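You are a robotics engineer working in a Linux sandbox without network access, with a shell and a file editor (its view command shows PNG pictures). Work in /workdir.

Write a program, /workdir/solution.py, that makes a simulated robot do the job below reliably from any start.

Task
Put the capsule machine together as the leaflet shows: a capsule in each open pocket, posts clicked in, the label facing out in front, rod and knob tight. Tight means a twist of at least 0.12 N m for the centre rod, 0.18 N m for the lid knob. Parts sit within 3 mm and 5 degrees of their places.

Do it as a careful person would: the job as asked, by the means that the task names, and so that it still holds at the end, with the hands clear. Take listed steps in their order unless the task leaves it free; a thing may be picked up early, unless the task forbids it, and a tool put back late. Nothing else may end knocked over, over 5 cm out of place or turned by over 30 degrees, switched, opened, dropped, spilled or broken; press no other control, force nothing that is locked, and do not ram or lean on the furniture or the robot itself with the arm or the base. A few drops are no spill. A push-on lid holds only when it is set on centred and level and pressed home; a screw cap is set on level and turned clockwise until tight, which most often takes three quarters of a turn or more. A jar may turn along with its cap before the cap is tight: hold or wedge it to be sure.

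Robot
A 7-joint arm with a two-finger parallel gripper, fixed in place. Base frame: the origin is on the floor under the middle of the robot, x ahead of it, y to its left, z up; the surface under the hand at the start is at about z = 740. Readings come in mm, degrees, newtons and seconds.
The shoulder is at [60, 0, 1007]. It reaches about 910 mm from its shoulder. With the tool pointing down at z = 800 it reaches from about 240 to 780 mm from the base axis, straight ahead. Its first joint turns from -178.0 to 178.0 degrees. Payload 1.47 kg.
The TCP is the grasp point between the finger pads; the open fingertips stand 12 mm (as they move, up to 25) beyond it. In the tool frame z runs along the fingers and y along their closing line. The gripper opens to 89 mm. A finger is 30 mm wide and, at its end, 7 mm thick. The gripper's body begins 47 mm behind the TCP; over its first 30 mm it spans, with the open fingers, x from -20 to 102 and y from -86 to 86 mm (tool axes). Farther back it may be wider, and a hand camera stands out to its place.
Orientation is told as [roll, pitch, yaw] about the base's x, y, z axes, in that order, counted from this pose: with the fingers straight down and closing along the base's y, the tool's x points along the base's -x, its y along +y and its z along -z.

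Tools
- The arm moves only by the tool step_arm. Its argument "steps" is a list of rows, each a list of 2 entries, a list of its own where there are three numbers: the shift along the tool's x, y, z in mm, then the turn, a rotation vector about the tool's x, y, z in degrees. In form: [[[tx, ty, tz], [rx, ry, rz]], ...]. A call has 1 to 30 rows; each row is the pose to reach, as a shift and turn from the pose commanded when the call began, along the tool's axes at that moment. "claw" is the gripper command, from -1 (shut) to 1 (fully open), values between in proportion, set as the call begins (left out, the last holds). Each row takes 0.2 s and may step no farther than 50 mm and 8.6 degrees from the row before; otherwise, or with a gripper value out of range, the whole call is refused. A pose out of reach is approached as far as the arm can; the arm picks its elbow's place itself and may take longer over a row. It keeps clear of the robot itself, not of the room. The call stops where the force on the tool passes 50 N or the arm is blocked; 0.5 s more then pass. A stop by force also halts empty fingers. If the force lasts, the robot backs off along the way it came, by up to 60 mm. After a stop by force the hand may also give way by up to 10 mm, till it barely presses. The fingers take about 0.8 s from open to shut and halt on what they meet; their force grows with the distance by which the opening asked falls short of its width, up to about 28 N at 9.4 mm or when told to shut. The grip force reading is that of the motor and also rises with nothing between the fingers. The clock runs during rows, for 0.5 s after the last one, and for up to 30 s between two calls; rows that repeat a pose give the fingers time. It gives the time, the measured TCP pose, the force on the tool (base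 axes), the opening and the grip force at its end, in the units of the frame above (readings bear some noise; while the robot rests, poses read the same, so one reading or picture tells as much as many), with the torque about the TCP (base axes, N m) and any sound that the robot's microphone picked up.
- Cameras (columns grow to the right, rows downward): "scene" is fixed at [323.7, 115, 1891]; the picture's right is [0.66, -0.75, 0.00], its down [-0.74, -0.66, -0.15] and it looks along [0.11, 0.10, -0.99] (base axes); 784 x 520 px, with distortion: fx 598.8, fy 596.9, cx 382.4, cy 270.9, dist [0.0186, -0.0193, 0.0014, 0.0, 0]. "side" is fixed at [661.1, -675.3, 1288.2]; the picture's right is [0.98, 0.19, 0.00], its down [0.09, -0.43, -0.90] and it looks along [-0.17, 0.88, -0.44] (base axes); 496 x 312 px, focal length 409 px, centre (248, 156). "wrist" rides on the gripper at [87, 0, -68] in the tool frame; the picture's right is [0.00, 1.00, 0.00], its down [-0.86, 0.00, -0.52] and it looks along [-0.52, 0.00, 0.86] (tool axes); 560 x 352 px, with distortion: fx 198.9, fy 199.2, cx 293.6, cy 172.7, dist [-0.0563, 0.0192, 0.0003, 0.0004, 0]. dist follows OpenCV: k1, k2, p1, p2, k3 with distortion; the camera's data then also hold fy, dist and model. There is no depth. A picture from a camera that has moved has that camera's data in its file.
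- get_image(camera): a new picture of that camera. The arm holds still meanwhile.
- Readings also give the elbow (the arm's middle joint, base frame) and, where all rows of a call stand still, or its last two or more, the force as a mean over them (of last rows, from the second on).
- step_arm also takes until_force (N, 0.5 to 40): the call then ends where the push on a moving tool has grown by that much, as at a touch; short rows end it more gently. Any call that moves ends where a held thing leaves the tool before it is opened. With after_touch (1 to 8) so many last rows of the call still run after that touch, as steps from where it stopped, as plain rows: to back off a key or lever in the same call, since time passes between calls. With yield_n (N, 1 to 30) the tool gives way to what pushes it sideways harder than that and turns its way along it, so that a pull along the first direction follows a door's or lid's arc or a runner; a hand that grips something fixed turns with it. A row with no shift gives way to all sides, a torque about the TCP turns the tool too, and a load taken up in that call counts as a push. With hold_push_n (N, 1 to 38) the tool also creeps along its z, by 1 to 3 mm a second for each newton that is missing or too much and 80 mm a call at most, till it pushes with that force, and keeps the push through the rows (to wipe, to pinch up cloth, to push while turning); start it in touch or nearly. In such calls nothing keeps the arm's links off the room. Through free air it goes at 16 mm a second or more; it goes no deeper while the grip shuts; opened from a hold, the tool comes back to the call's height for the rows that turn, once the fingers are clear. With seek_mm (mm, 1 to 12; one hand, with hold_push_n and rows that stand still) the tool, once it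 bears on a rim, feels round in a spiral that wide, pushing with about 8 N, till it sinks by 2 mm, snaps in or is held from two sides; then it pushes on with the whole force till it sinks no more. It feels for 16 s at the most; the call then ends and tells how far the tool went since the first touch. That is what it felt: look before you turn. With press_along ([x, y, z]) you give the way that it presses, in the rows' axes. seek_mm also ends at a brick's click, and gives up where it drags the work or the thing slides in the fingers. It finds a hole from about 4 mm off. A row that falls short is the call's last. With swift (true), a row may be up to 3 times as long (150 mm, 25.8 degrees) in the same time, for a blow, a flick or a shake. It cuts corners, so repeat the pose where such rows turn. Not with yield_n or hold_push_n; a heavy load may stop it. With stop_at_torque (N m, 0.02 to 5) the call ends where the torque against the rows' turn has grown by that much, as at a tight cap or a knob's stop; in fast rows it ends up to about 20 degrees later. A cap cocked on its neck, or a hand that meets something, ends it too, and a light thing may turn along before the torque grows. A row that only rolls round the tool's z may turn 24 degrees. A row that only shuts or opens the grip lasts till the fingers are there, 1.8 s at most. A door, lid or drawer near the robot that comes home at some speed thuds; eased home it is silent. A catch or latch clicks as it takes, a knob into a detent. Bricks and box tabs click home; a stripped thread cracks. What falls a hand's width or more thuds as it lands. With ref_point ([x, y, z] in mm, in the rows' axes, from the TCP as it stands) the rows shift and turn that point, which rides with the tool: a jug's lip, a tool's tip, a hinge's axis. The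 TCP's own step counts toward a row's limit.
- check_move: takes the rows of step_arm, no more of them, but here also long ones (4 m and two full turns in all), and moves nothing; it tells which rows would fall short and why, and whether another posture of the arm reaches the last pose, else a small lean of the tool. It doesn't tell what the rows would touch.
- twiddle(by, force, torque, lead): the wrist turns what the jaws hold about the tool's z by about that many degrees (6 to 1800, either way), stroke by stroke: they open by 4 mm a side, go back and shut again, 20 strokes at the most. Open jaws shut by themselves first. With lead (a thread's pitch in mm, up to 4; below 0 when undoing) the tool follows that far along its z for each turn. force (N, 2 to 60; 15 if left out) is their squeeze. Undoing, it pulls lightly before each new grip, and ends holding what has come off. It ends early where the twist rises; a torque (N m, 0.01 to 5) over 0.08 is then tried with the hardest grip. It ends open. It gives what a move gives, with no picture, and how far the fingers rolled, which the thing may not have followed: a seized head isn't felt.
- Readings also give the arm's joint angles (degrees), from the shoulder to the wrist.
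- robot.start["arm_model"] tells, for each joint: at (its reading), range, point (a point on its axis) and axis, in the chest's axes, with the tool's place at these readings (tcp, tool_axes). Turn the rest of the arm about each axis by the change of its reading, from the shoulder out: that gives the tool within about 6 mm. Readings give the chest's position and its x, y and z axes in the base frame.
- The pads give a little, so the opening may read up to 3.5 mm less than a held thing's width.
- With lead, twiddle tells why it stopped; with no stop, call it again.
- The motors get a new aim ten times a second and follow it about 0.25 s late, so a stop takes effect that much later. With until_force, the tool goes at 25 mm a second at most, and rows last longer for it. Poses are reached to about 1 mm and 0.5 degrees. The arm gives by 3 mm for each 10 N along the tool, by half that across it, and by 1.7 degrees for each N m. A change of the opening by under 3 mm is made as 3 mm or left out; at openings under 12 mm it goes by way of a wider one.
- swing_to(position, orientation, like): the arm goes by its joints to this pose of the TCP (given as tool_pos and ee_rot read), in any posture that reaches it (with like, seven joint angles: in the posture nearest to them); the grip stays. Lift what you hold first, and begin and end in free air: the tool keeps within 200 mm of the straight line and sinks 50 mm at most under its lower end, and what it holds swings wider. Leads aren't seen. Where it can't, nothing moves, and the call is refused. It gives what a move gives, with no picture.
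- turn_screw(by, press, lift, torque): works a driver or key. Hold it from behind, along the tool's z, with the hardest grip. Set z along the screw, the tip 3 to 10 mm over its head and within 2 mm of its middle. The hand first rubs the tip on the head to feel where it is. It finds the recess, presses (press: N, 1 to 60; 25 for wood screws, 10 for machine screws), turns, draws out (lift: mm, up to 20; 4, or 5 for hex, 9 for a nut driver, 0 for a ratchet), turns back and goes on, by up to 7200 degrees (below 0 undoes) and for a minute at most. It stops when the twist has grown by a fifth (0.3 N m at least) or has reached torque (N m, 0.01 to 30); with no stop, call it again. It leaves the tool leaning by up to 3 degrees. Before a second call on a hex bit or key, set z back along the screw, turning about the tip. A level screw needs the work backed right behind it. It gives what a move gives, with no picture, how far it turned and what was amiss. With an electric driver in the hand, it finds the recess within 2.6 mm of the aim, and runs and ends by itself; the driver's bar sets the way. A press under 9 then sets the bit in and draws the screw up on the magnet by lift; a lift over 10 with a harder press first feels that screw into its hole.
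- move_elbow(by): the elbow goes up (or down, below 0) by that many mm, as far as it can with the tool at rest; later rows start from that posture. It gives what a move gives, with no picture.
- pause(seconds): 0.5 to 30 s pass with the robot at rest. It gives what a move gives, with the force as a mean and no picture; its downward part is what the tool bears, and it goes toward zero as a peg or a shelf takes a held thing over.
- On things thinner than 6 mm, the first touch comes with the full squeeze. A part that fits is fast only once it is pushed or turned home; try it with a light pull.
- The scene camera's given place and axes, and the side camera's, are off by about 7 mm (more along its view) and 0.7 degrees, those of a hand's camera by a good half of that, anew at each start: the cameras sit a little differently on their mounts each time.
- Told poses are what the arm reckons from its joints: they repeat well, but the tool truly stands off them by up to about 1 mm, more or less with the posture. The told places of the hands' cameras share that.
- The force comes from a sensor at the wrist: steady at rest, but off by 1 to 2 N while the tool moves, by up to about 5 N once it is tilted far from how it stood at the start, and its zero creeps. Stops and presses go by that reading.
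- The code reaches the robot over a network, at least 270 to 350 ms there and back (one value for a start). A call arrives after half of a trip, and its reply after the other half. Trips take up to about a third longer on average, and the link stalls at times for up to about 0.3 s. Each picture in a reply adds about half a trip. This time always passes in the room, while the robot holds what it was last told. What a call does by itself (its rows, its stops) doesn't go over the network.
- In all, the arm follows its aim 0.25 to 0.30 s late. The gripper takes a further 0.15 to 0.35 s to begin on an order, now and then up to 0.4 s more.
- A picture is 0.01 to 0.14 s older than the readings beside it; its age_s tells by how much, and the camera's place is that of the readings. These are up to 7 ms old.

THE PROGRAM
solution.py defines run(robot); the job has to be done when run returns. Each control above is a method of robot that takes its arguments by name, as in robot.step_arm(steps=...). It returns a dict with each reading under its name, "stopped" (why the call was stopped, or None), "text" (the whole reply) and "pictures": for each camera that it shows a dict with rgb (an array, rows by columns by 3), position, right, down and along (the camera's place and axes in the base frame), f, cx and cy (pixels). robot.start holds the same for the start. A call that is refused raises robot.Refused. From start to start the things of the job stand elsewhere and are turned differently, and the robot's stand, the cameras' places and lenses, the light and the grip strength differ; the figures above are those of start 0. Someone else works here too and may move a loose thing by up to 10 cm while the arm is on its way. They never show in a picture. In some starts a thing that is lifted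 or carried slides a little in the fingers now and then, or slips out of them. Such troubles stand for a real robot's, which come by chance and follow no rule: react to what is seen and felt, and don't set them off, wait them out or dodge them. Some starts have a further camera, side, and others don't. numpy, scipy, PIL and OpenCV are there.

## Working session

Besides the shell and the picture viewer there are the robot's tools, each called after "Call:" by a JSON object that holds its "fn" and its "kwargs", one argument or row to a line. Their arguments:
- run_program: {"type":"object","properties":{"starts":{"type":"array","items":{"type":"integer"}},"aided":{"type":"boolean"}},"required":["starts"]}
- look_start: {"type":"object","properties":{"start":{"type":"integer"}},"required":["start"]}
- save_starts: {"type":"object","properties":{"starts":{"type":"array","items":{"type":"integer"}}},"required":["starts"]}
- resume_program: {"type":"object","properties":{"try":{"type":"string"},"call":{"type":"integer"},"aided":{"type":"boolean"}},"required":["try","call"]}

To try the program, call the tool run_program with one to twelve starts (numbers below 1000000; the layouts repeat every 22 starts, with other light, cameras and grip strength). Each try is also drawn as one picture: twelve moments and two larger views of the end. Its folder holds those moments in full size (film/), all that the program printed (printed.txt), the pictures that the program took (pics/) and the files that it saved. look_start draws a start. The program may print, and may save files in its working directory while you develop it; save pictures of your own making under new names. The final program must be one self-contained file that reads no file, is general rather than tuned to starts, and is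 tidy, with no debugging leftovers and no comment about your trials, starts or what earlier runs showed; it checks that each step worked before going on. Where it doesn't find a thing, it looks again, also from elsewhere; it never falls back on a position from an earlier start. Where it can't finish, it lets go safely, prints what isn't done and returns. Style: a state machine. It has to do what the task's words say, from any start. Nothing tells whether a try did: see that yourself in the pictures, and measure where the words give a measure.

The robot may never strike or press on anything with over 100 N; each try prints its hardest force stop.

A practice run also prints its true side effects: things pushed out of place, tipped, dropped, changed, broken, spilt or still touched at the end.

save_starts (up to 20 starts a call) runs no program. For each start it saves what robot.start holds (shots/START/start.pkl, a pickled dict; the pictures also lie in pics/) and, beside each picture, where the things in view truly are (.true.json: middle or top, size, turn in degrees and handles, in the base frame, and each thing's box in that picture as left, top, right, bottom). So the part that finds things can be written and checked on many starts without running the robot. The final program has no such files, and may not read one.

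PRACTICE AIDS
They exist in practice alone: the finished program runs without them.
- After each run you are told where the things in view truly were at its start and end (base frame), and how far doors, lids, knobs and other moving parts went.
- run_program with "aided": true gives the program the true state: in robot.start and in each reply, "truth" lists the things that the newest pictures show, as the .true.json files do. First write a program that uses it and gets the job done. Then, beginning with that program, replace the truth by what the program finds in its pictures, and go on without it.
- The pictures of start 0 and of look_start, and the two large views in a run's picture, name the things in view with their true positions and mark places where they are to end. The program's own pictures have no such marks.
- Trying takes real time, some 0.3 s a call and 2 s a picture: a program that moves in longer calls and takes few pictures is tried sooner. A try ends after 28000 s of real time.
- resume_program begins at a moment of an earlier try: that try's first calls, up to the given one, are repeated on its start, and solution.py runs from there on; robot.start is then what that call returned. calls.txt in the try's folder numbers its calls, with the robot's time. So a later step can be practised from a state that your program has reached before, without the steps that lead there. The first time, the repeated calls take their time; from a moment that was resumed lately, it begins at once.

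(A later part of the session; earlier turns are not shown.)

View /workdir/m.png

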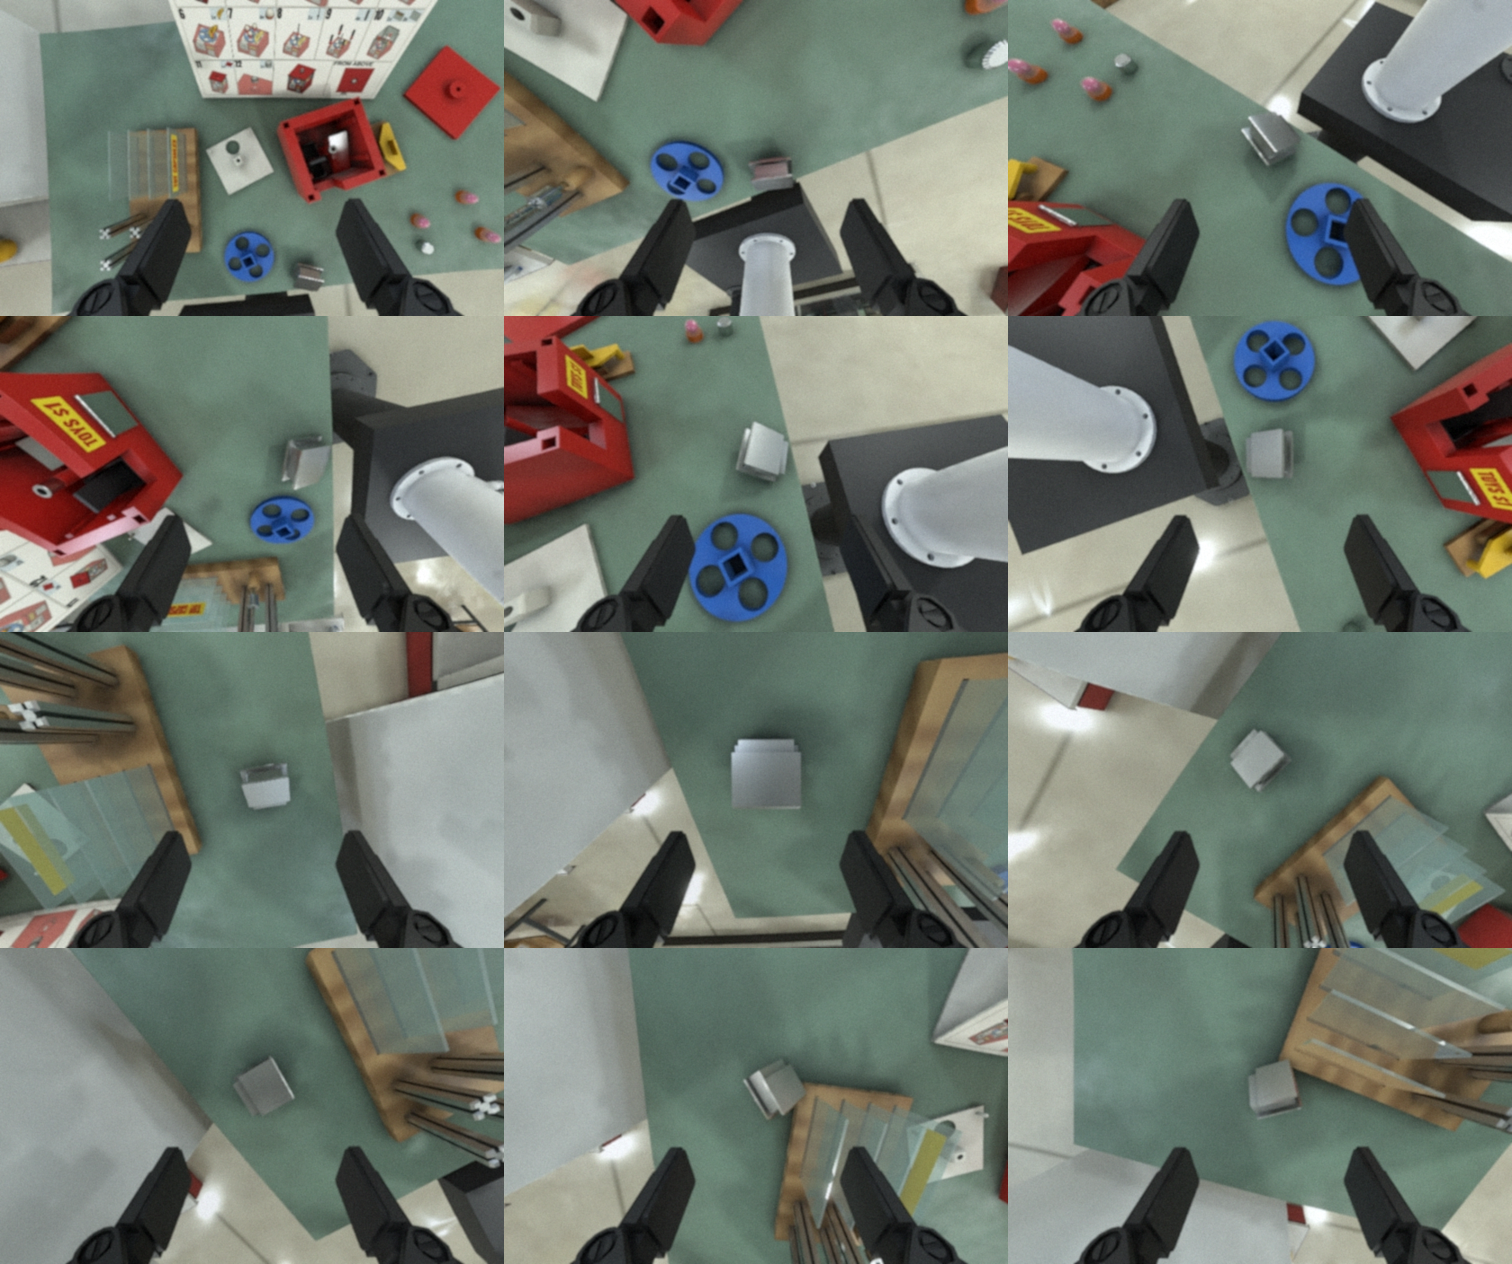

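```bash
cd /workdir/dev; grep -n "MECHANISM" src/*.py | cut -c1-220; sed -n 1,110p src/2_models.py
```

```text
src/2_models.py:140:MECHANISM_TOP = [(-30, -12.4), (30, -12.4), (30, -8.3), (23.5, -8.3), (23.5, 12.4),
src/2_models.py:164:MECHANISM = Shape(
src/2_models.py:167:    [outline(MECHANISM_TOP, 58, 2), outline(oblong(19.7, 5.7, y=-22.3), 30, 3)],
src/2_models.py:239:MARKS = {MECHANISM: (*(line((-13, -12.4, z), (13, -12.4, z)) for z in (50, 55)), (0, -1, 0), 66),
src/3_vision.py:342:    is_broad = shape in (MECHANISM, DECK, WHEEL, BRUSH, LID)
src/4_find.py:9:           MECHANISM: (52, 350, 4500), KNOB: (22, 120, 1300)}
src/6_plan.py:20:    MECHANISM: Handling({0: 28.6, 180: 28.6}, 41, (58, 50),
src/6_plan.py:66:        if not turn or shape in (MECHANISM, DECK, WHEEL, BRUSH, PANE):
src/7_job.py:29:        Part("coin mechanism", MECHANISM, frame(-30, -72.6, 42)),
src/7_job.py:291:        if part.shape in (DRAWER, MECHANISM):
# ---------------------------------------------------------------- shapes
# An edge sample is a point, a direction, a radius and a side. Where the radius is not zero, the
# sample stands for the outline of a round thing, which lies that far beside the point. Where the
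# side is not zero, it counts only from where its upright face is hidden (1) or shows (-1).

def line(a, b, radius=0.0, pitch=2.5):
    a, b = np.array(a, float), np.array(b, float)
    count = max(2, int(np.linalg.norm(b - a) / pitch))
    points = a + np.linspace(0, 1, count + 2)[1:-1, None] * (b - a)
    return np.c_[points, np.tile([*unit(b - a), radius, 0], (count, 1))]


def outline(corners, z, pitch=2.5):
    sides = zip(corners, [*corners[1:], corners[0]])
    return np.vstack([line([*a, z], [*b, z], pitch=pitch) for a, b in sides])


def uprights(corners, z0, z1, pitch=2.5):
    return np.vstack([line([*c, z0], [*c, z1], pitch=pitch) for c in corners])


def oblong(half_x, half_y, x=0.0, y=0.0):
    return [(x - half_x, y - half_y), (x + half_x, y - half_y),
            (x + half_x, y + half_y), (x - half_x, y + half_y)]


def ring(radius, z, x=0.0, y=0.0):
    """A circle; a radius below zero makes it the edge of a hole."""
    a = np.linspace(0, 2 * np.pi, max(12, int(2.5 * abs(radius))), endpoint=False)
    return np.c_[x + radius * np.cos(a), y + radius * np.sin(a), z + 0 * a,
                 -np.sin(a), np.cos(a), np.zeros((len(a), 3))]


def shaft(radius, z0, z1, x=0.0, y=0.0):
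    return np.vstack([line((x, y, z0), (x, y, z1), side * radius) for side in (-1, 1)])


def ball(radius, z):
    return ring(0, z) + [0, 0, 0, 0, 0, 0, radius, 0]


def plate(edges, thickness):
    """The upper and lower edges of a plate, each only where it is the plate's silhouette."""
    return np.vstack([edges + [0, 0, 0, 0, 0, 0, 0, 1], edges + [0, 0, -thickness, 0, 0, 0, 0, -1]])


def turned(profile):
    """Points on a turned surface, their normals scaled by area, and which of them face the same way."""
    side = np.vstack([line((a[0], 0, a[1]), (b[0], 0, b[1]), pitch=1.3) for a, b in zip(profile, profile[1:])])
    turns = np.array([frame(yaw=yaw)[:3, :3] for yaw in range(0, 360, 8)])
    points, normals = np.vstack(side[:, :3] @ turns), np.vstack(np.cross([0, 1, 0], side[:, 3:6]) @ turns)
    facets = np.unique(np.round(4 * normals) + 0.0, axis=0, return_inverse=True)[1].ravel()
    return points, 0.2 * normals * np.hypot(*points[:, :2].T)[:, None], np.eye(facets.max() + 1)[facets]


def box(half_x, half_y, z0, z1, x=0.0, y=0.0):
    return [x, y, (z0 + z1) / 2, half_x, half_y, (z1 - z0) / 2, 0]


def drum(radius, z0, z1, x=0.0, y=0.0):
    return [x, y, (z0 + z1) / 2, radius, radius, (z1 - z0) / 2, 1]


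class Shape:
    """What a thing looks like (edges, points of given colours) and the room that it takes."""

    def __init__(self, solids, edges=(), paints=None, symmetry=1, flanks=(), opaque=None):
        self.solids = np.array(solids, float)
        self.opaque = self.solids[:opaque]    # the others are clear
        self.edges = np.vstack([np.zeros((0, 8)), *edges])
        self.all_edges = np.vstack([self.edges, *flanks])    # with those that matter once it has tipped over
        self.paints = {colour: np.vstack(points)[:, :3] for colour, points in (paints or {}).items()}
        self.symmetry = symmetry    # look-alike turns about z; 0 for a round thing
        low = (self.solids[:, :3] - self.solids[:, 3:6]).min(0)
        high = (self.solids[:, :3] + self.solids[:, 3:6]).max(0)
        self.middle, self.radius = (low + high) / 2, np.linalg.norm(high - low) / 2
        self.height = high[2]

    def distance(self, points):
        """Signed distance from points in the shape's own frame to its solids."""
        nearest = np.full(points.shape[:-1], np.inf)
        for x, y, z, half_x, half_y, half_z, is_round in self.solids:
            dx, dy = abs(points[..., 0] - x), abs(points[..., 1] - y)
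            dz = abs(points[..., 2] - z) - half_z
            dx, dy = (np.hypot(dx, dy) - half_x, -half_y) if is_round else (dx - half_x, dy - half_y)
            outside = np.sqrt(sum(np.maximum(d, 0) ** 2 for d in (dx, dy, dz)))
            within = np.minimum(np.maximum(np.maximum(dx, dy), dz), 0)
            nearest = np.minimum(nearest, outside + within)
        return nearest

    def hides(self, points, eye):
        """Which points the solids hide from an eye, all in the shape's own frame."""
        hidden, rays = np.zeros(len(points), bool), unit(eye - points) + 1e-9
        for solid in self.opaque:
            start, half = points - solid[:3], solid[3:6] - 0.25
            enter, leave = np.sort([(-half - start) / rays, (half - start) / rays], axis=0)
            if solid[6]:
                speed = (rays[:, :2] ** 2).sum(1)
                closest = -(start * rays)[:, :2].sum(1) / speed
                chord = np.sqrt(np.maximum(closest ** 2 + (half[0] ** 2 - (start[:, :2] ** 2).sum(1)) / speed, 0))
                enter[:, :2], leave[:, :2] = (closest - chord)[:, None], (closest + chord)[:, None]
            hidden |= np.maximum(enter.max(1), 1.5) < leave.min(1)
        return hidden

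    def drawn_as(self, *edges):
        other = copy.copy(self)
        other.edges = other.all_edges = np.vstack(edges)
        return other

    @cached_property
```

```bash
cd /workdir/dev; cat src/4_find.py
```

```text
# ---------------------------------------------------------------- finding things on the table

ON_TABLE = (5, 5, 0, 0, 0, 5)
ANY_WAY = (5, 5, 5, 8, 8, 8)
# The height and the least and greatest area of the patch of colour that gives a thing away.
PATCHES = {BODY: (80, 12000, 60000), RACK: (22, 12000, 70000), LID: (12, 9000, 40000),
           WHEEL: (10, 2500, 14000), DECK: (5, 5000, 19000), BRUSH: (19, 1000, 6000),
           STAND: (8, 500, 10000), DRAWER: (30, 1400, 8000), CAPSULE: (24, 80, 1100),
           MECHANISM: (52, 350, 4500), KNOB: (22, 120, 1300)}


def resting_poses(shape, point):
    """The ways in which a thing may lie at a point, and how far a fit may stray from them."""
    if shape is not BRUSH:
        return all_turns(shape, point), ON_TABLE
    leans = [frame(z=z, pitch=pitch) @ frame(z=-19) for z, pitch in ((15, -26), (22, 0), (19, 28))]
    return [pose @ lean for pose in all_turns(shape, point) for lean in leans], ANY_WAY


def table_outline(pictures):
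    corners = []
    for picture in pictures:
        mask = cv2.morphologyEx(picture.colours["green"] & picture.clear, cv2.MORPH_OPEN, np.ones((7, 7)))
        for contour in cv2.findContours(mask, cv2.RETR_EXTERNAL, cv2.CHAIN_APPROX_SIMPLE)[0]:
            if cv2.contourArea(contour) > 0.02 * mask.size:
                corners.extend(picture.on_level(contour, TABLE)[:, :2])
    return cv2.convexHull(np.array(corners, np.float32)) if corners else None


def table_sides(table):
    """The two corners of each side, in the order that has the table on the left; the ends come first."""
    corners = cv2.boxPoints(cv2.minAreaRect(table))
    return sorted(zip(corners, np.roll(corners, -1, 0)), key=lambda side: np.linalg.norm(side[1] - side[0]))


def inside(table, point):
    """How far a point lies within the table's edge."""
    return cv2.pointPolygonTest(table, (float(point[0]), float(point[1])), True)


def sightings(pictures, shape, table, others):
    """Poses and qualities of all that looks like a shape and is none of others, the best first."""
    height, smallest, largest = PATCHES[shape]
    seeds, found = [], []
    for picture in pictures:
        for seed in picture.blobs(next(iter(shape.paints)), TABLE + height, smallest, largest):
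            ray = seed + np.arange(-12, 300, 4)[:, None] * unit(picture.pose[:3, 3] - seed)
            if inside(table, seed) > -15 and distance_to(ray, others).min() > 1:
                seeds.append((unit(seed - picture.pose[:3, 3])[2], seed))
    tried = []
    for _, seed in sorted(seeds, key=lambda entry: entry[0])[:12]:
        views = by_view(pictures, seed)
        if not views or any(np.linalg.norm((seed - point)[:2]) < near for point, near in tried):
            continue
        poses, spread = resting_poses(shape, seed)
        span = 40 if shape is STAND else np.clip(0.25 * shape.radius, 8, 30)
        pose, quality = locate(views, shape, poses, span, spread, others, keep=8 if shape is BRUSH else 3)
        tried.append((seed, max(span / 2, 0.6 * shape.radius * (quality > 0.6))))
        found.append((pose, quality))
    distinct = []
    for pose, quality in sorted(found, key=lambda entry: -entry[1]):
        if all(gap(pose, other)[0] > 20 for other, _ in distinct):
            distinct.append((pose, quality))
    return distinct


def facing_front(pictures, body):
    """Of the body's four look-alike turns, the one with the notch in the front wall."""
    def mismatch(pose):
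        notch = Shape(BODY.solids, [outline(oblong(24, 9.5, -30, -70.5), 100, 2)])
        along = abs(notch.edges[:, 3]) > 0.5
        supports = []
        for chosen in (along, ~along):
            part = Shape(BODY.solids, [notch.edges[chosen]])
            supports.append(refine(pictures, part, pose, (0.1, 0.1, 0, 0, 0, 0), reaches=(1.2,))[1])
        return supports[0] - supports[1]
    return min((body @ frame(yaw=turn) for turn in (0, 90, 180, 270)), key=mismatch)


def find_leaflet(pictures, table, shoulder):
    """The pose of the standing leaflet, from the long straight foot of its white sheet."""
    best = None, 0.4
    for picture in pictures:
        mask = cv2.morphologyEx(picture.colours["pale"] & picture.clear, cv2.MORPH_CLOSE, np.ones((7, 7)))
        for contour in cv2.findContours(mask, cv2.RETR_LIST, cv2.CHAIN_APPROX_SIMPLE)[0]:
            corners = picture.on_level(cv2.approxPolyDP(contour, 3, True), TABLE + 5)
            for a, b in zip(corners, np.roll(corners, 1, 0)):
                if not 140 < np.linalg.norm(b - a) < 450 or min(inside(table, a), inside(table, b)) < 20:
                    continue
                if np.cross(b - a, a - shoulder)[2] < 0:
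                    a, b = b, a
                along = unit(b - a)
                yaw = np.degrees(np.arctan2(along[1], along[0]))
                poses = [frame(*middle[:2], TABLE, yaw) for middle in (a + 210 * along, b - 210 * along)]
                views = [picture, *(p for p in pictures if p is not picture)]
                best = max(best, locate(views, LEAFLET, poses, 12), key=lambda entry: entry[1])
    return best[0]


def label_share(pictures, pane):
    """How much of the label's yellow shows on a pane's -y side, whichever way the pane leans."""
    shares = [0.0]
    for picture, lean in itertools.product(pictures, (-PANE_LEAN, PANE_LEAN)):
        points = carry(pane @ frame(roll=lean), LABEL)
        if unit(picture.pose[:3, 3] - points.mean(0)) @ pane[:3, 1] < -0.25:
            yellow = picture.colours["yellow"] & picture.clear
            shares.append(picture.lookup(yellow, picture.project(points)).mean())
    return max(shares)


def label_match(pictures, pane):
    """How well the label shows where a pose has it: bright from the front and dull from behind."""
    total, points = 0.0, carry(pane, LABEL)
    for picture in pictures:
        front = -unit(picture.pose[:3, 3] - points.mean(0)) @ pane[:3, 1]
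        bright, dull = (picture.lookup(picture.colours[colour] & picture.clear, picture.project(points)).mean()
                        for colour in ("yellow", "straw"))
        total += abs(front) * (bright + dull) + front * (3 * bright - dull)
    return total


def mark_match(pictures, shape, pose):
    """How clearly a part's dark mark shows where a pose has it; below zero where it is missing."""
    total, (*rows, normal, slant) = 0.0, MARKS[shape]
    for picture in pictures:
        if unit(carry(inverse(pose), picture.pose[:3, 3])) @ normal > np.cos(np.radians(slant)):
            light = picture.rgb.sum(2)
            mark, beside = (picture.lookup(light, picture.project(carry(pose, row[:, :3]))) for row in rows)
            total += 0.82 - np.percentile(mark, 15) / (np.median(beside) + 0.01)
    return total


def fit_knob(pictures, pose, others):
    """Slides the knob into its best fit. It is a mirror, so its outline hardly shows once it lies; the
    quality is the share of the sheen nearby that is explained if all that faces one way looks the same."""
    points, normals, facets = KNOB_SURFACE
    areas = [np.maximum(normals @ unit(carry(inverse(pose), eye)), 0)
             * in_sight(carry(pose, points), eye, [(KNOB, pose), *others]) for eye in (p.pose[:3, 3] for p in pictures)]
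    for step in (8, 5, 3, 2, 1, 0.5):
        shifts, explained = step * np.array(list(itertools.product((0, -1, 1), (0, -1, 1), [0]))), 0
        for picture, area in zip(pictures, areas):
            seen = picture.lookup(picture.sheen, picture.project(carry(pose, points) + shifts[:, None]), ...)
            explained += ((seen * area @ facets) ** 2 / (area @ facets + 1)).sum((0, 2))
        pose = shifted(pose, shifts[explained.argmax()])
    middle = carry(pose, KNOB.middle)
    disc = np.array([cell for cell in itertools.product(range(-22, 23), repeat=2) if np.hypot(*cell) < 22])
    nearby = [p.lookup(p.sheen, p.project(middle + disc @ null_space([middle - p.pose[:3, 3]]).T), ...)
              for p in pictures]
    return pose, explained.max() / (np.square(nearby).sum() + 30)


# ---------------------------------------------------------------- finding a part that has fallen

def table_grid(table, pitch, margin):
    low, high = table.min((0, 1)), table.max((0, 1))
    points = itertools.product(np.arange(low[0], high[0], pitch), np.arange(low[1], high[1], pitch), [TABLE])
    return np.array([point for point in points if inside(table, point) > margin])


def grounded(points, things):
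    """Points moved up or down to the top of whatever stands there."""
    levels = TABLE + np.arange(208, -1, -2.0)
    columns = np.repeat(np.array(points, float)[:, None], len(levels), 1)
    columns[..., 2] = levels
    solid = distance_to(columns, [thing for thing in things if thing[0] not in (PANE, POST, ROD)], 1) <= 0
    solid[:, -1] = True
    return columns[np.arange(len(columns)), solid.argmax(1)]


def unexplained(picture, things, table):
    """A picture in which the leaflet and the edges of the table and of the things count as hidden."""
    mask = picture.clear.copy()
    rim = carry(inverse(picture.pose), outline(list(table[:, 0]), TABLE, 1)[:, :3])
    for pixel in picture.pixels(rim[rim[:, 2] > 50]):
        cv2.circle(mask, np.round(pixel).astype(int).tolist(), 3, 0, -1)
    for shape, pose in things:
        if shape is LEAFLET:
            hull = cv2.convexHull(picture.project(carry(pose, shape.skin)).astype(np.int32))
            cv2.polylines(cv2.fillConvexPoly(mask, hull, 0), [hull], True, 0, 8)
        points, directions = visible_edges(picture, shape, pose, every=True)
        ends = picture.project(carry(pose, points[:, None] + [[-2.5], [2.5]] * directions[:, None]))
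        cv2.polylines(mask, list(np.round(ends).astype(np.int32)), False, 0, 2)
    rest = copy.copy(picture)
    rest.clear = mask
    return rest


def own_support(rests, shape, pose, quality, others):
    """What is left of a fit's quality in pictures from which the edges of other things are gone."""
    quality = min(quality, 0.05 + refine(rests, shape, pose, (0.1, 0.1, 0, 0, 0, 0), others, reaches=(1.2,))[1])
    own = edges_shown(rests, shape, pose, others)
    return quality * min(1.0, own.sum() / (0.3 * len(own) + 10))


def match_scores(pictures, maps, shape, poses):
    """How well each of many poses matches the pictures' edge maps and colours."""
    edges, total = thinned(shape.all_edges, 60).astype(np.float32), 0.0
    for picture, image in zip(pictures, maps):
        to_camera = (inverse(picture.pose) @ poses).astype(np.float32)
        turns, shifts = to_camera[:, :3, :3].transpose(0, 2, 1), to_camera[:, None, :3, 3]
        points = edges[:, :3] @ turns + shifts
        normals = unit(np.cross(edges[:, 3:6] @ turns, points))
        layer = np.round(np.arctan2(normals[..., 1], normals[..., 0]) / np.pi * DIRECTIONS).astype(int)
        total += picture.lookup(image, picture.pixels(points + edges[:, 6:7] * normals), layer % DIRECTIONS).mean(1)
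        for colour, painted in shape.paints.items():
            pixels = picture.pixels(thinned(painted, 10).astype(np.float32) @ turns + shifts)
            total += 0.3 / len(shape.paints) * picture.lookup(picture.colours[colour], pixels).mean(1)
    return total


def strewn(shape, seeds, random):
    """For each seed a pose that rests at its level, on a face or leaning on an edge."""
    count = len(seeds)
    angles = np.c_[random.uniform(0, 360, count), random.uniform(-45, 45, count) * random.integers(0, 2, count)]
    faces = Rotation.create_group("O").as_matrix()[random.integers(0, 24, count)]
    turns = Rotation.from_euler("ZX", angles, degrees=True).as_matrix() @ faces
    poses = np.tile(np.eye(4), (count, 1, 1))
    poses[:, :3, :3] = turns
    poses[:, :3, 3] = seeds - (turns @ random.choice(shape.all_edges, count)[:, :3, None])[..., 0]
    poses[:, 2, 3] = seeds[:, 2] - (turns[:, 2] @ shape.skin.T).min(1)
    return poses


def jostled(shape, poses, size, random):
    """Poses moved at random so that their edges shift by about size; half of them stay level."""
    values = random.normal(0, size, (len(poses), 6)) * random.uniform(0.2, 1.2, (len(poses), 1))
    values[::2, 2:5] = 0
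    moved = poses.copy()
    moved[:, :3, :3] = Rotation.from_rotvec(1.5 * values[:, 3:] / shape.radius).as_matrix() @ poses[:, :3, :3]
    moved[:, :3, 3] += values[:, :3] + (poses - moved)[:, :3, :3] @ shape.middle
    return moved


def hunt(pictures, shape, seeds, table, others, random):
    """Likely poses, the best first, of a part that may lie at any of seeds and in any way."""
    fresh = [np.where(unexplained(p, others, table).clear, p.edge_maps, np.float32(0.12)) for p in pictures]

    @lru_cache(maxsize=1)
    def maps(size):
        kernel = np.ones((2 * size - 1, 2 * size - 1))
        return [np.array([cv2.GaussianBlur(cv2.dilate(cv2.blur(layer, (2, 2)), kernel), (0, 0), 0.6 * size)
                          for layer in layers]) for layers in fresh]

    seeds = grounded(seeds, others)
    odds = np.ones(len(seeds))
    for picture, layers in zip(pictures, fresh):
        signs = sum((picture.colours[colour] for colour in shape.paints), layers.max(0))
        odds *= 0.05 + picture.lookup(cv2.GaussianBlur(signs, (0, 0), 4), picture.project(seeds + 8 * UP))
    poses, scores = [], []
    for _ in range(20):
        poses.append(strewn(shape, random.choice(seeds, 4000, p=odds / odds.sum()), random))
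        scores.append(match_scores(pictures, maps(3), shape, poses[-1]))
    poses, scores = np.concatenate(poses), np.concatenate(scores)
    for size, keep in ((3, 400), (3, 250), (2, 150), (2, 100), (2, 60), (1, 40), (1, 30), (1, 20), (1, 16)):
        poses = poses[np.argsort(-scores)[:8 * keep]]
        sunk = distance_to(np.array([carry(pose, thinned(shape.skin, 40)) for pose in poses]), others, 1).min(1)
        poses = poses[np.argsort(sunk < -3 * size, kind="stable")]
        cells = np.round(np.c_[(poses[:, :3, :3] @ shape.middle + poses[:, :3, 3]) / 20, 1.5 * poses[:, :3, 2]])
        poses = poses[np.sort(np.unique(cells, axis=0, return_index=True)[1])[:keep]]
        for _ in range(2):
            brood = jostled(shape, np.repeat(poses, 24, 0), 1.6 * size, random)
            brood[::24] = poses
            scores = match_scores(pictures, maps(size), shape, brood).reshape(-1, 24)
            poses, scores = brood[24 * np.arange(len(poses)) + scores.argmax(1)], scores.max(1)
    return list(poses[np.argsort(-scores)])


def flips(shape, pose):
    """A pose and those turned half round about the part's middle."""
    middle = frame(*shape.middle)
    return [pose @ middle @ frame(yaw=yaw, roll=roll) @ inverse(middle) for roll in (0, 180) for yaw in (0, 180)]
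```

```bash
cd /workdir/dev; sed -n 110,260p src/2_models.py; grep -n "def search" -A32 src/3_vision.py
```

```text
    @cached_property
    def skin(self):
        """Points on the solids' surfaces, for clearance checks."""
        clouds = []
        for solid in self.solids:
            axes = [np.linspace(-1, 1, min(9, int(half / 4) + 2)) for half in solid[3:6]]
            cube = np.array(list(itertools.product(*axes)))
            cube = cube[abs(cube).max(1) == 1]
            if solid[6]:
                cube[:, :2] = unit(cube[:, :2]) * abs(cube[:, :2]).max(1, keepdims=True)
            clouds.append(solid[:3] + cube * solid[3:6])
        return np.vstack(clouds)


def merged(pieces):
    """One shape, as seen from above, out of several that are given with their offsets."""
    whole = Shape(np.vstack([shape.opaque + np.r_[offset, np.zeros(4)] for shape, offset in pieces]),
                  [shape.edges + np.r_[offset, np.zeros(5)] for shape, offset in pieces])
    for shape, offset in pieces:
        for colour, points in shape.paints.items():
            shown = (points + offset)[~whole.hides(points + offset, 2000 * UP)]
            if len(shown) > len(whole.paints.get(colour, ())):
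                whole.paints[colour] = shown
    return whole


SOCKETS = oblong(71, 71)
POCKETS = [(36, 0), (0, 36), (-36, 0), (0, -36)]
RIM = [(-54, -80), (-54, -61), (-61, -61), (-61, 61), (61, 61), (61, -61), (-6, -61),
       (-6, -80), (80, -80), (80, 80), (-80, 80), (-80, -80)]
MECHANISM_TOP = [(-30, -12.4), (30, -12.4), (30, -8.3), (23.5, -8.3), (23.5, 12.4),
                 (-23.5, 12.4), (-23.5, -8.3), (-30, -8.3)]
BRUSH_PLATE = [(19, -57), (19, 57), (4.4, 57), (-18.8, 20), (-18.8, -20), (4.4, -57)]
ROD_SLOT = frame(-87.4, -58, 8)
POST_SLOTS = [frame(x, y, 10) for x, y in oblong(27.5, 27.5, -85.2, 22.5)]
PANE_SLOTS = [frame(62.5, y, 8) for y in (-57, -19, 19, 57)]
SLOT_EDGES = [*[outline(oblong(5.7, 5.7, *slot[:2, 3]), 22) for slot in POST_SLOTS],
              *[outline(oblong(67, 2.1, *slot[:2, 3]), 22, 5) for slot in PANE_SLOTS]]
PANE_LEAN = 4.0
LABEL = np.array(list(itertools.product(range(-52, 53, 4), [-1.5], (69, 77, 85))))

BODY = Shape(
    [box(80, 9.5, 0, 100, y=70.5), box(9.5, 80, 0, 100, x=70.5), box(9.5, 80, 0, 100, x=-70.5),
     box(43, 9.5, 0, 100, 37, -70.5), box(13, 9.5, 0, 100, -67, -70.5),
     box(80, 9.5, 0, 50, y=-70.5), drum(8, 0, 94), box(16, 38, 0, 50, 32, -23)],
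    [outline(RIM, 100, 4), *[outline(oblong(5.5, 5.5, *s), 100) for s in SOCKETS]],
    {"red": [outline(oblong(70, 70), 100, 12)]}, symmetry=4,
    flanks=[outline(oblong(80, 80), 0, 4), uprights([*oblong(80, 80), *oblong(61, 61)], 0, 100, 4)])
DRAWER = Shape(
    [box(19.2, 38.4, 0, 31), box(15.8, 3, 0, 75)],
    [outline(oblong(15.8, 3), 75, 1.5), plate(outline(oblong(19.2, 38.4), 31), 31),
     uprights(oblong(15.8, 3), 40, 75, 5)],
    {"black": [outline(oblong(14, 32), 25, 8), line((-13, 0, 70), (13, 0, 70))]}, symmetry=2,
    flanks=[uprights(oblong(19.2, 38.4), 0, 31)])
MECHANISM = Shape(
    [box(23.5, 12.4, 8, 58), box(30, 2.05, 0, 58, y=-10.35), box(28, 1.95, 0, 47.5, y=14.35),
     box(19.7, 5.7, 25, 30, y=-22.3), box(11, 2.1, 15, 38, y=-14.5)],
    [outline(MECHANISM_TOP, 58, 2), outline(oblong(19.7, 5.7, y=-22.3), 30, 3)],
    {"pale": [outline(oblong(20, 9), 55, 5), line((-16, -23, 29), (16, -23, 29), pitch=4)]},
    flanks=[uprights(oblong(30, 2.05, y=-10.35), 0, 58, 3), outline(oblong(30, 2.05, y=-10.35), 0, 3),
            uprights([(-23.5, 12.4), (23.5, 12.4)], 48, 58), uprights([(-28, 16.3), (28, 16.3)], 0, 47),
            line((-28, 16.3, 47.5), (28, 16.3, 47.5)), outline(oblong(28, 1.95, y=14.35), 0, 3),
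            outline(oblong(19.7, 5.7, y=-22.3), 25, 3), *[line((x, -8, 8), (x, 12, 8), 0, 1.5) for x in (-23.5, 23.5)]])
DECK = Shape(
    [box(60, 60, 0, 5), box(10, 10, 0, 24), box(8.5, 8.5, 0, 28),
     drum(3, 0, 18, 50, 50), drum(3, 0, 18, 50, -50)],
    [plate(outline(oblong(60, 60), 5, 3), 5), plate(ring(-17.2, 5, 36), 5), ring(4.2, 28)],
    {"pale": [outline(oblong(56, 56), 5, 14), *[ring(8, 5, *p) for p in POCKETS[1:]]]})
WHEEL = Shape(
    [drum(57, 0, 10.2), box(14.5, 14.5, 0, 30)],
    [plate(ring(57, 10.2)[::2], 10.2), *[plate(ring(-16.9, 10.2, *p), 10.2) for p in POCKETS],
     outline(oblong(14.5, 14.5), 30, 4), outline(oblong(10.5, 10.5), 30)],
    {"blue": [ring(2, 10, *c) for c in oblong(30, 30)]}, symmetry=4)
BRUSH = Shape(
    [*[box(7.3 + 2.32 * k, 57 - 7.4 * k, 16, 19.4, x=11.7 - 2.32 * k) for k in range(6)],
     box(3, 17.7, 16, 38, x=2), drum(6.5, 0, 19, 12, 50), drum(6.5, 0, 19, 12, -50)],
    [plate(outline(BRUSH_PLATE, 19.4), 3.5), outline(oblong(3, 17.7, x=2), 38, 2),
     uprights(oblong(3, 17.7, x=2), 21, 38, 4), shaft(6.5, 0, 15, 12, 50), shaft(6.5, 0, 15, 12, -50)],
    {"yellow": [outline([(16, -53), (16, 53), (6, 53), (-15, 19), (-15, -19), (6, -53)], 19.4, 8),
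                line((2, -16, 37), (2, 16, 37), pitch=5)]})
STAND = Shape(
    [box(58.8, 27.4, 0, 8), box(25, 20, 0, 20), box(3, 16, 0, 20, x=50), box(3, 16, 0, 20, x=-50)],
    [outline(oblong(58.8, 27.4), 8, 4)], {"wood": [outline(oblong(55, 24), 8, 10)]}, symmetry=2,
    flanks=[outline(oblong(58.8, 27.4), 0, 4)])
CAPSULE = Shape(
    [drum(15.5, 0, 12), drum(14.5, 0, 22), drum(11.5, 0, 28), drum(6, 0, 32)],
    [ring(15.5, 12), ring(15.5, 0.5), ball(10.7, 20)],
    {"pink": [ring(3, 24), ring(6, 21)]}, symmetry=0, flanks=[shaft(15.5, 0, 12)], opaque=1)
CAPSULE_FOOT = {"orange": ring(10, 0)[:, :3]}    # all that shows of one that stands on its head
ROD = Shape(
    [drum(3.5, 12.5, 160), drum(11, 58, 77.5)],
    [shaft(3.5, 82, 144), shaft(3.8, 146, 160), ring(11, 77.5), ring(3.5, 160), shaft(3.5, 13, 56),
     shaft(11, 58, 77.5)], symmetry=0, flanks=[ring(11, 58), ring(3.5, 12.5), ring(3.5, 144)])
POST = Shape(
    [box(8.5, 8.5, 12, 112), box(5, 5, 0, 12)],
    [outline(oblong(2.3, 2.3, *c), 112) for c in oblong(5.8, 5.8)], symmetry=4,
    flanks=[uprights([*oblong(9, 9), *oblong(9, 2), *oblong(2, 9)], 14, 106, 8),
            outline(oblong(9, 9), 11, 2), uprights(oblong(5, 5), 0, 12), outline(oblong(4.5, 4.5), 0)])
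PANE = Shape(
    [box(66, 1.5, 0, 99)],
    [outline(oblong(66, 1.55), 99, 4), uprights([(-66, 0), (66, 0)], 20, 99, 6)], symmetry=2,
    flanks=[outline(oblong(66, 1.55), 0, 4), uprights([(-66, 0), (66, 0)], 0, 99, 3)], opaque=0)
LID = Shape(
    [box(84.5, 84.5, 0, 12), drum(20, 0, 26)],
    [plate(outline(oblong(84.4, 84.4), 11.8, 5), 11.8), ring(20, 26), ring(5.2, 26)],
    {"red": [outline(oblong(78, 78), 12, 20), outline(oblong(45, 45), 12, 20)]}, symmetry=4)
KNOB = Shape(
    [drum(14, 0, 18.5), drum(11, 0, 22.3)],
    [ring(10.6, 22.3), ring(14, 18.5)], {"pale": [ring(4, 22.3), ring(8, 22.3)]}, symmetry=0,
    flanks=[ring(14, 0), shaft(14, 0, 18)])
KNOB_SURFACE = turned([(0, 0), (14, 0), (14, 18.5), (10.6, 22.3), (0, 22.3)])
RACK = Shape(
    [box(142.5, 80, 0, 22), drum(10.5, 0, 50, -87.4, -58)],
    [outline(oblong(142.5, 80), 22, 5)], {"wood": [outline(oblong(135, 73), 22, 20)]}, symmetry=2,
    flanks=[*SLOT_EDGES, outline(oblong(142.5, 80), 0, 5), ring(10, 50, -87.4, -58), shaft(10, 22, 50, -87.4, -58)])
LEAFLET = Shape(
    [box(210, 90 - 4.6 * k, 0, 16 * k, y=90 + 4.6 * k) for k in range(1, 17)],
    [line((-210, 0, 5), (210, 0, 5), pitch=8),
     *[line((x, 0, 5), (x, 110, 196), pitch=6) for x in (-210, 210)]],
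    {"pale": [line((-200, 3, 11), (200, 3, 11), pitch=20)]})
SURROUNDINGS = Shape([box(200, 700, 0, 700, x=320)], opaque=0)    # past an end of the table, anything may stand
PEDESTAL = Shape([box(150, 170, -60, 0, 18, 37), drum(60, 0, 330, 60), drum(40, 0, 1000, -115, 155)],
                 opaque=0)    # the robot's own plate, column and camera mast
SLOTTED_RACK = RACK.drawn_as(RACK.edges, *SLOT_EDGES)
SQUAT = (CAPSULE, KNOB)    # these look much the same from all sides
SAFE_LEAN = {CAPSULE: 25, KNOB: 25, DECK: 35, WHEEL: 35}    # from which these right themselves
LYING_PITCH = {ROD: 95.3, CAPSULE: 97.0}    # these rest on a collar and on one end
# Dark marks that tell which way up a part is: points on and beside the mark, the way that it faces,
# and up to which slant it shows.
MARKS = {MECHANISM: (*(line((-13, -12.4, z), (13, -12.4, z)) for z in (50, 55)), (0, -1, 0), 66),
         KNOB: (np.vstack([ring(radius, 0) for radius in (2, 4, 6)]), ring(10, 0), (0, 0, -1), 73)}
ROD_TIP = ROD.drawn_as(shaft(3.8, 149, 160), ring(3.5, 160))


def tip_length(opening):
    """How far the fingertips stand beyond the TCP: they swing forward as they shut."""
    return np.interp(opening, [0, 8, 22, 33, 44, 67, 89], [24.4, 24.8, 25, 24.6, 23.4, 19.3, 12])


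def fingers(opening):
    tip, pad = tip_length(opening), opening / 2
    layers = [(pad, pad + 7, tip - 17, tip), (pad, pad + 11.5, tip - 33, tip - 17),
              (pad, pad + 18, tip - 45, tip - 33), (pad * 0.8, pad * 0.8 + 36, -36, tip - 45),
              (pad * 0.6, pad * 0.6 + 54, -47, -36)]
    return [box(15, (outer - inner) / 2, z0, z1, y=side * (outer + inner) / 2)
            for inner, outer, z0, z1 in layers for side in (-1, 1)]


@lru_cache(maxsize=64)
def hand(opening):
    """Fingers, gripper body and camera in the tool's frame."""
259:def search(picture, shape, poses, span, keep=3, plane=np.eye(3)[:2]):
260-    """Slides each pose by up to span within plane and returns those that match the picture best."""
261-    middle = carry(poses[0], [0, 0, shape.height])
262-    scale = np.linalg.norm(picture.project(middle + plane) - picture.project(middle), axis=1).max()
263-    count = int(np.clip(span * scale / 1.5, 1, 10))
264-    steps = np.linspace(-span, span, 2 * count + 1)
265-    shifts = np.array(list(itertools.product(steps, steps))) @ plane
266-    moves = (shifts @ picture.pose[:3, :3])[:, None].astype(np.float32)
267-
268-    def score(image, points, *layer):
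269-        pixels = picture.pixels(points.astype(np.float32) + moves)
270-        shown = picture.lookup(picture.clear, pixels) > 0
271-        return np.where(shown, picture.lookup(image, pixels, *layer), 0.3).mean(1)
272-
273-    ranked = []
274-    for pose in poses:
275-        to_camera = inverse(picture.pose) @ pose
276-        points, directions = (thinned(rows, 100) for rows in visible_edges(picture, shape, pose))
277-        if len(points) < 6:
278-            continue
279-        normals = outline_in(picture, to_camera, points, directions)[1]
280-        layer = np.round(np.arctan2(normals[:, 1], normals[:, 0]) / np.pi * DIRECTIONS).astype(int)
281-        total = score(picture.edge_maps, carry(to_camera, points), layer % DIRECTIONS)
282-        for colour, painted in shape.paints.items():
283-            total += 0.6 * score(picture.colours[colour], carry(to_camera, painted))
284-        ranked.append((total.max(), shifted(pose, shifts[total.argmax()])))
285-    ranked.sort(key=lambda entry: -entry[0])
286-    return [pose for _, pose in ranked[:keep]]
287-
288-
289-def locate(pictures, shape, poses, span, spread=(5, 5, 0, 0, 0, 5), others=(), keep=3):
290-    """The best fit near any of poses, searched in the first picture, and its quality from 0 to 1."""
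291-    best = poses[0], 0.0
```

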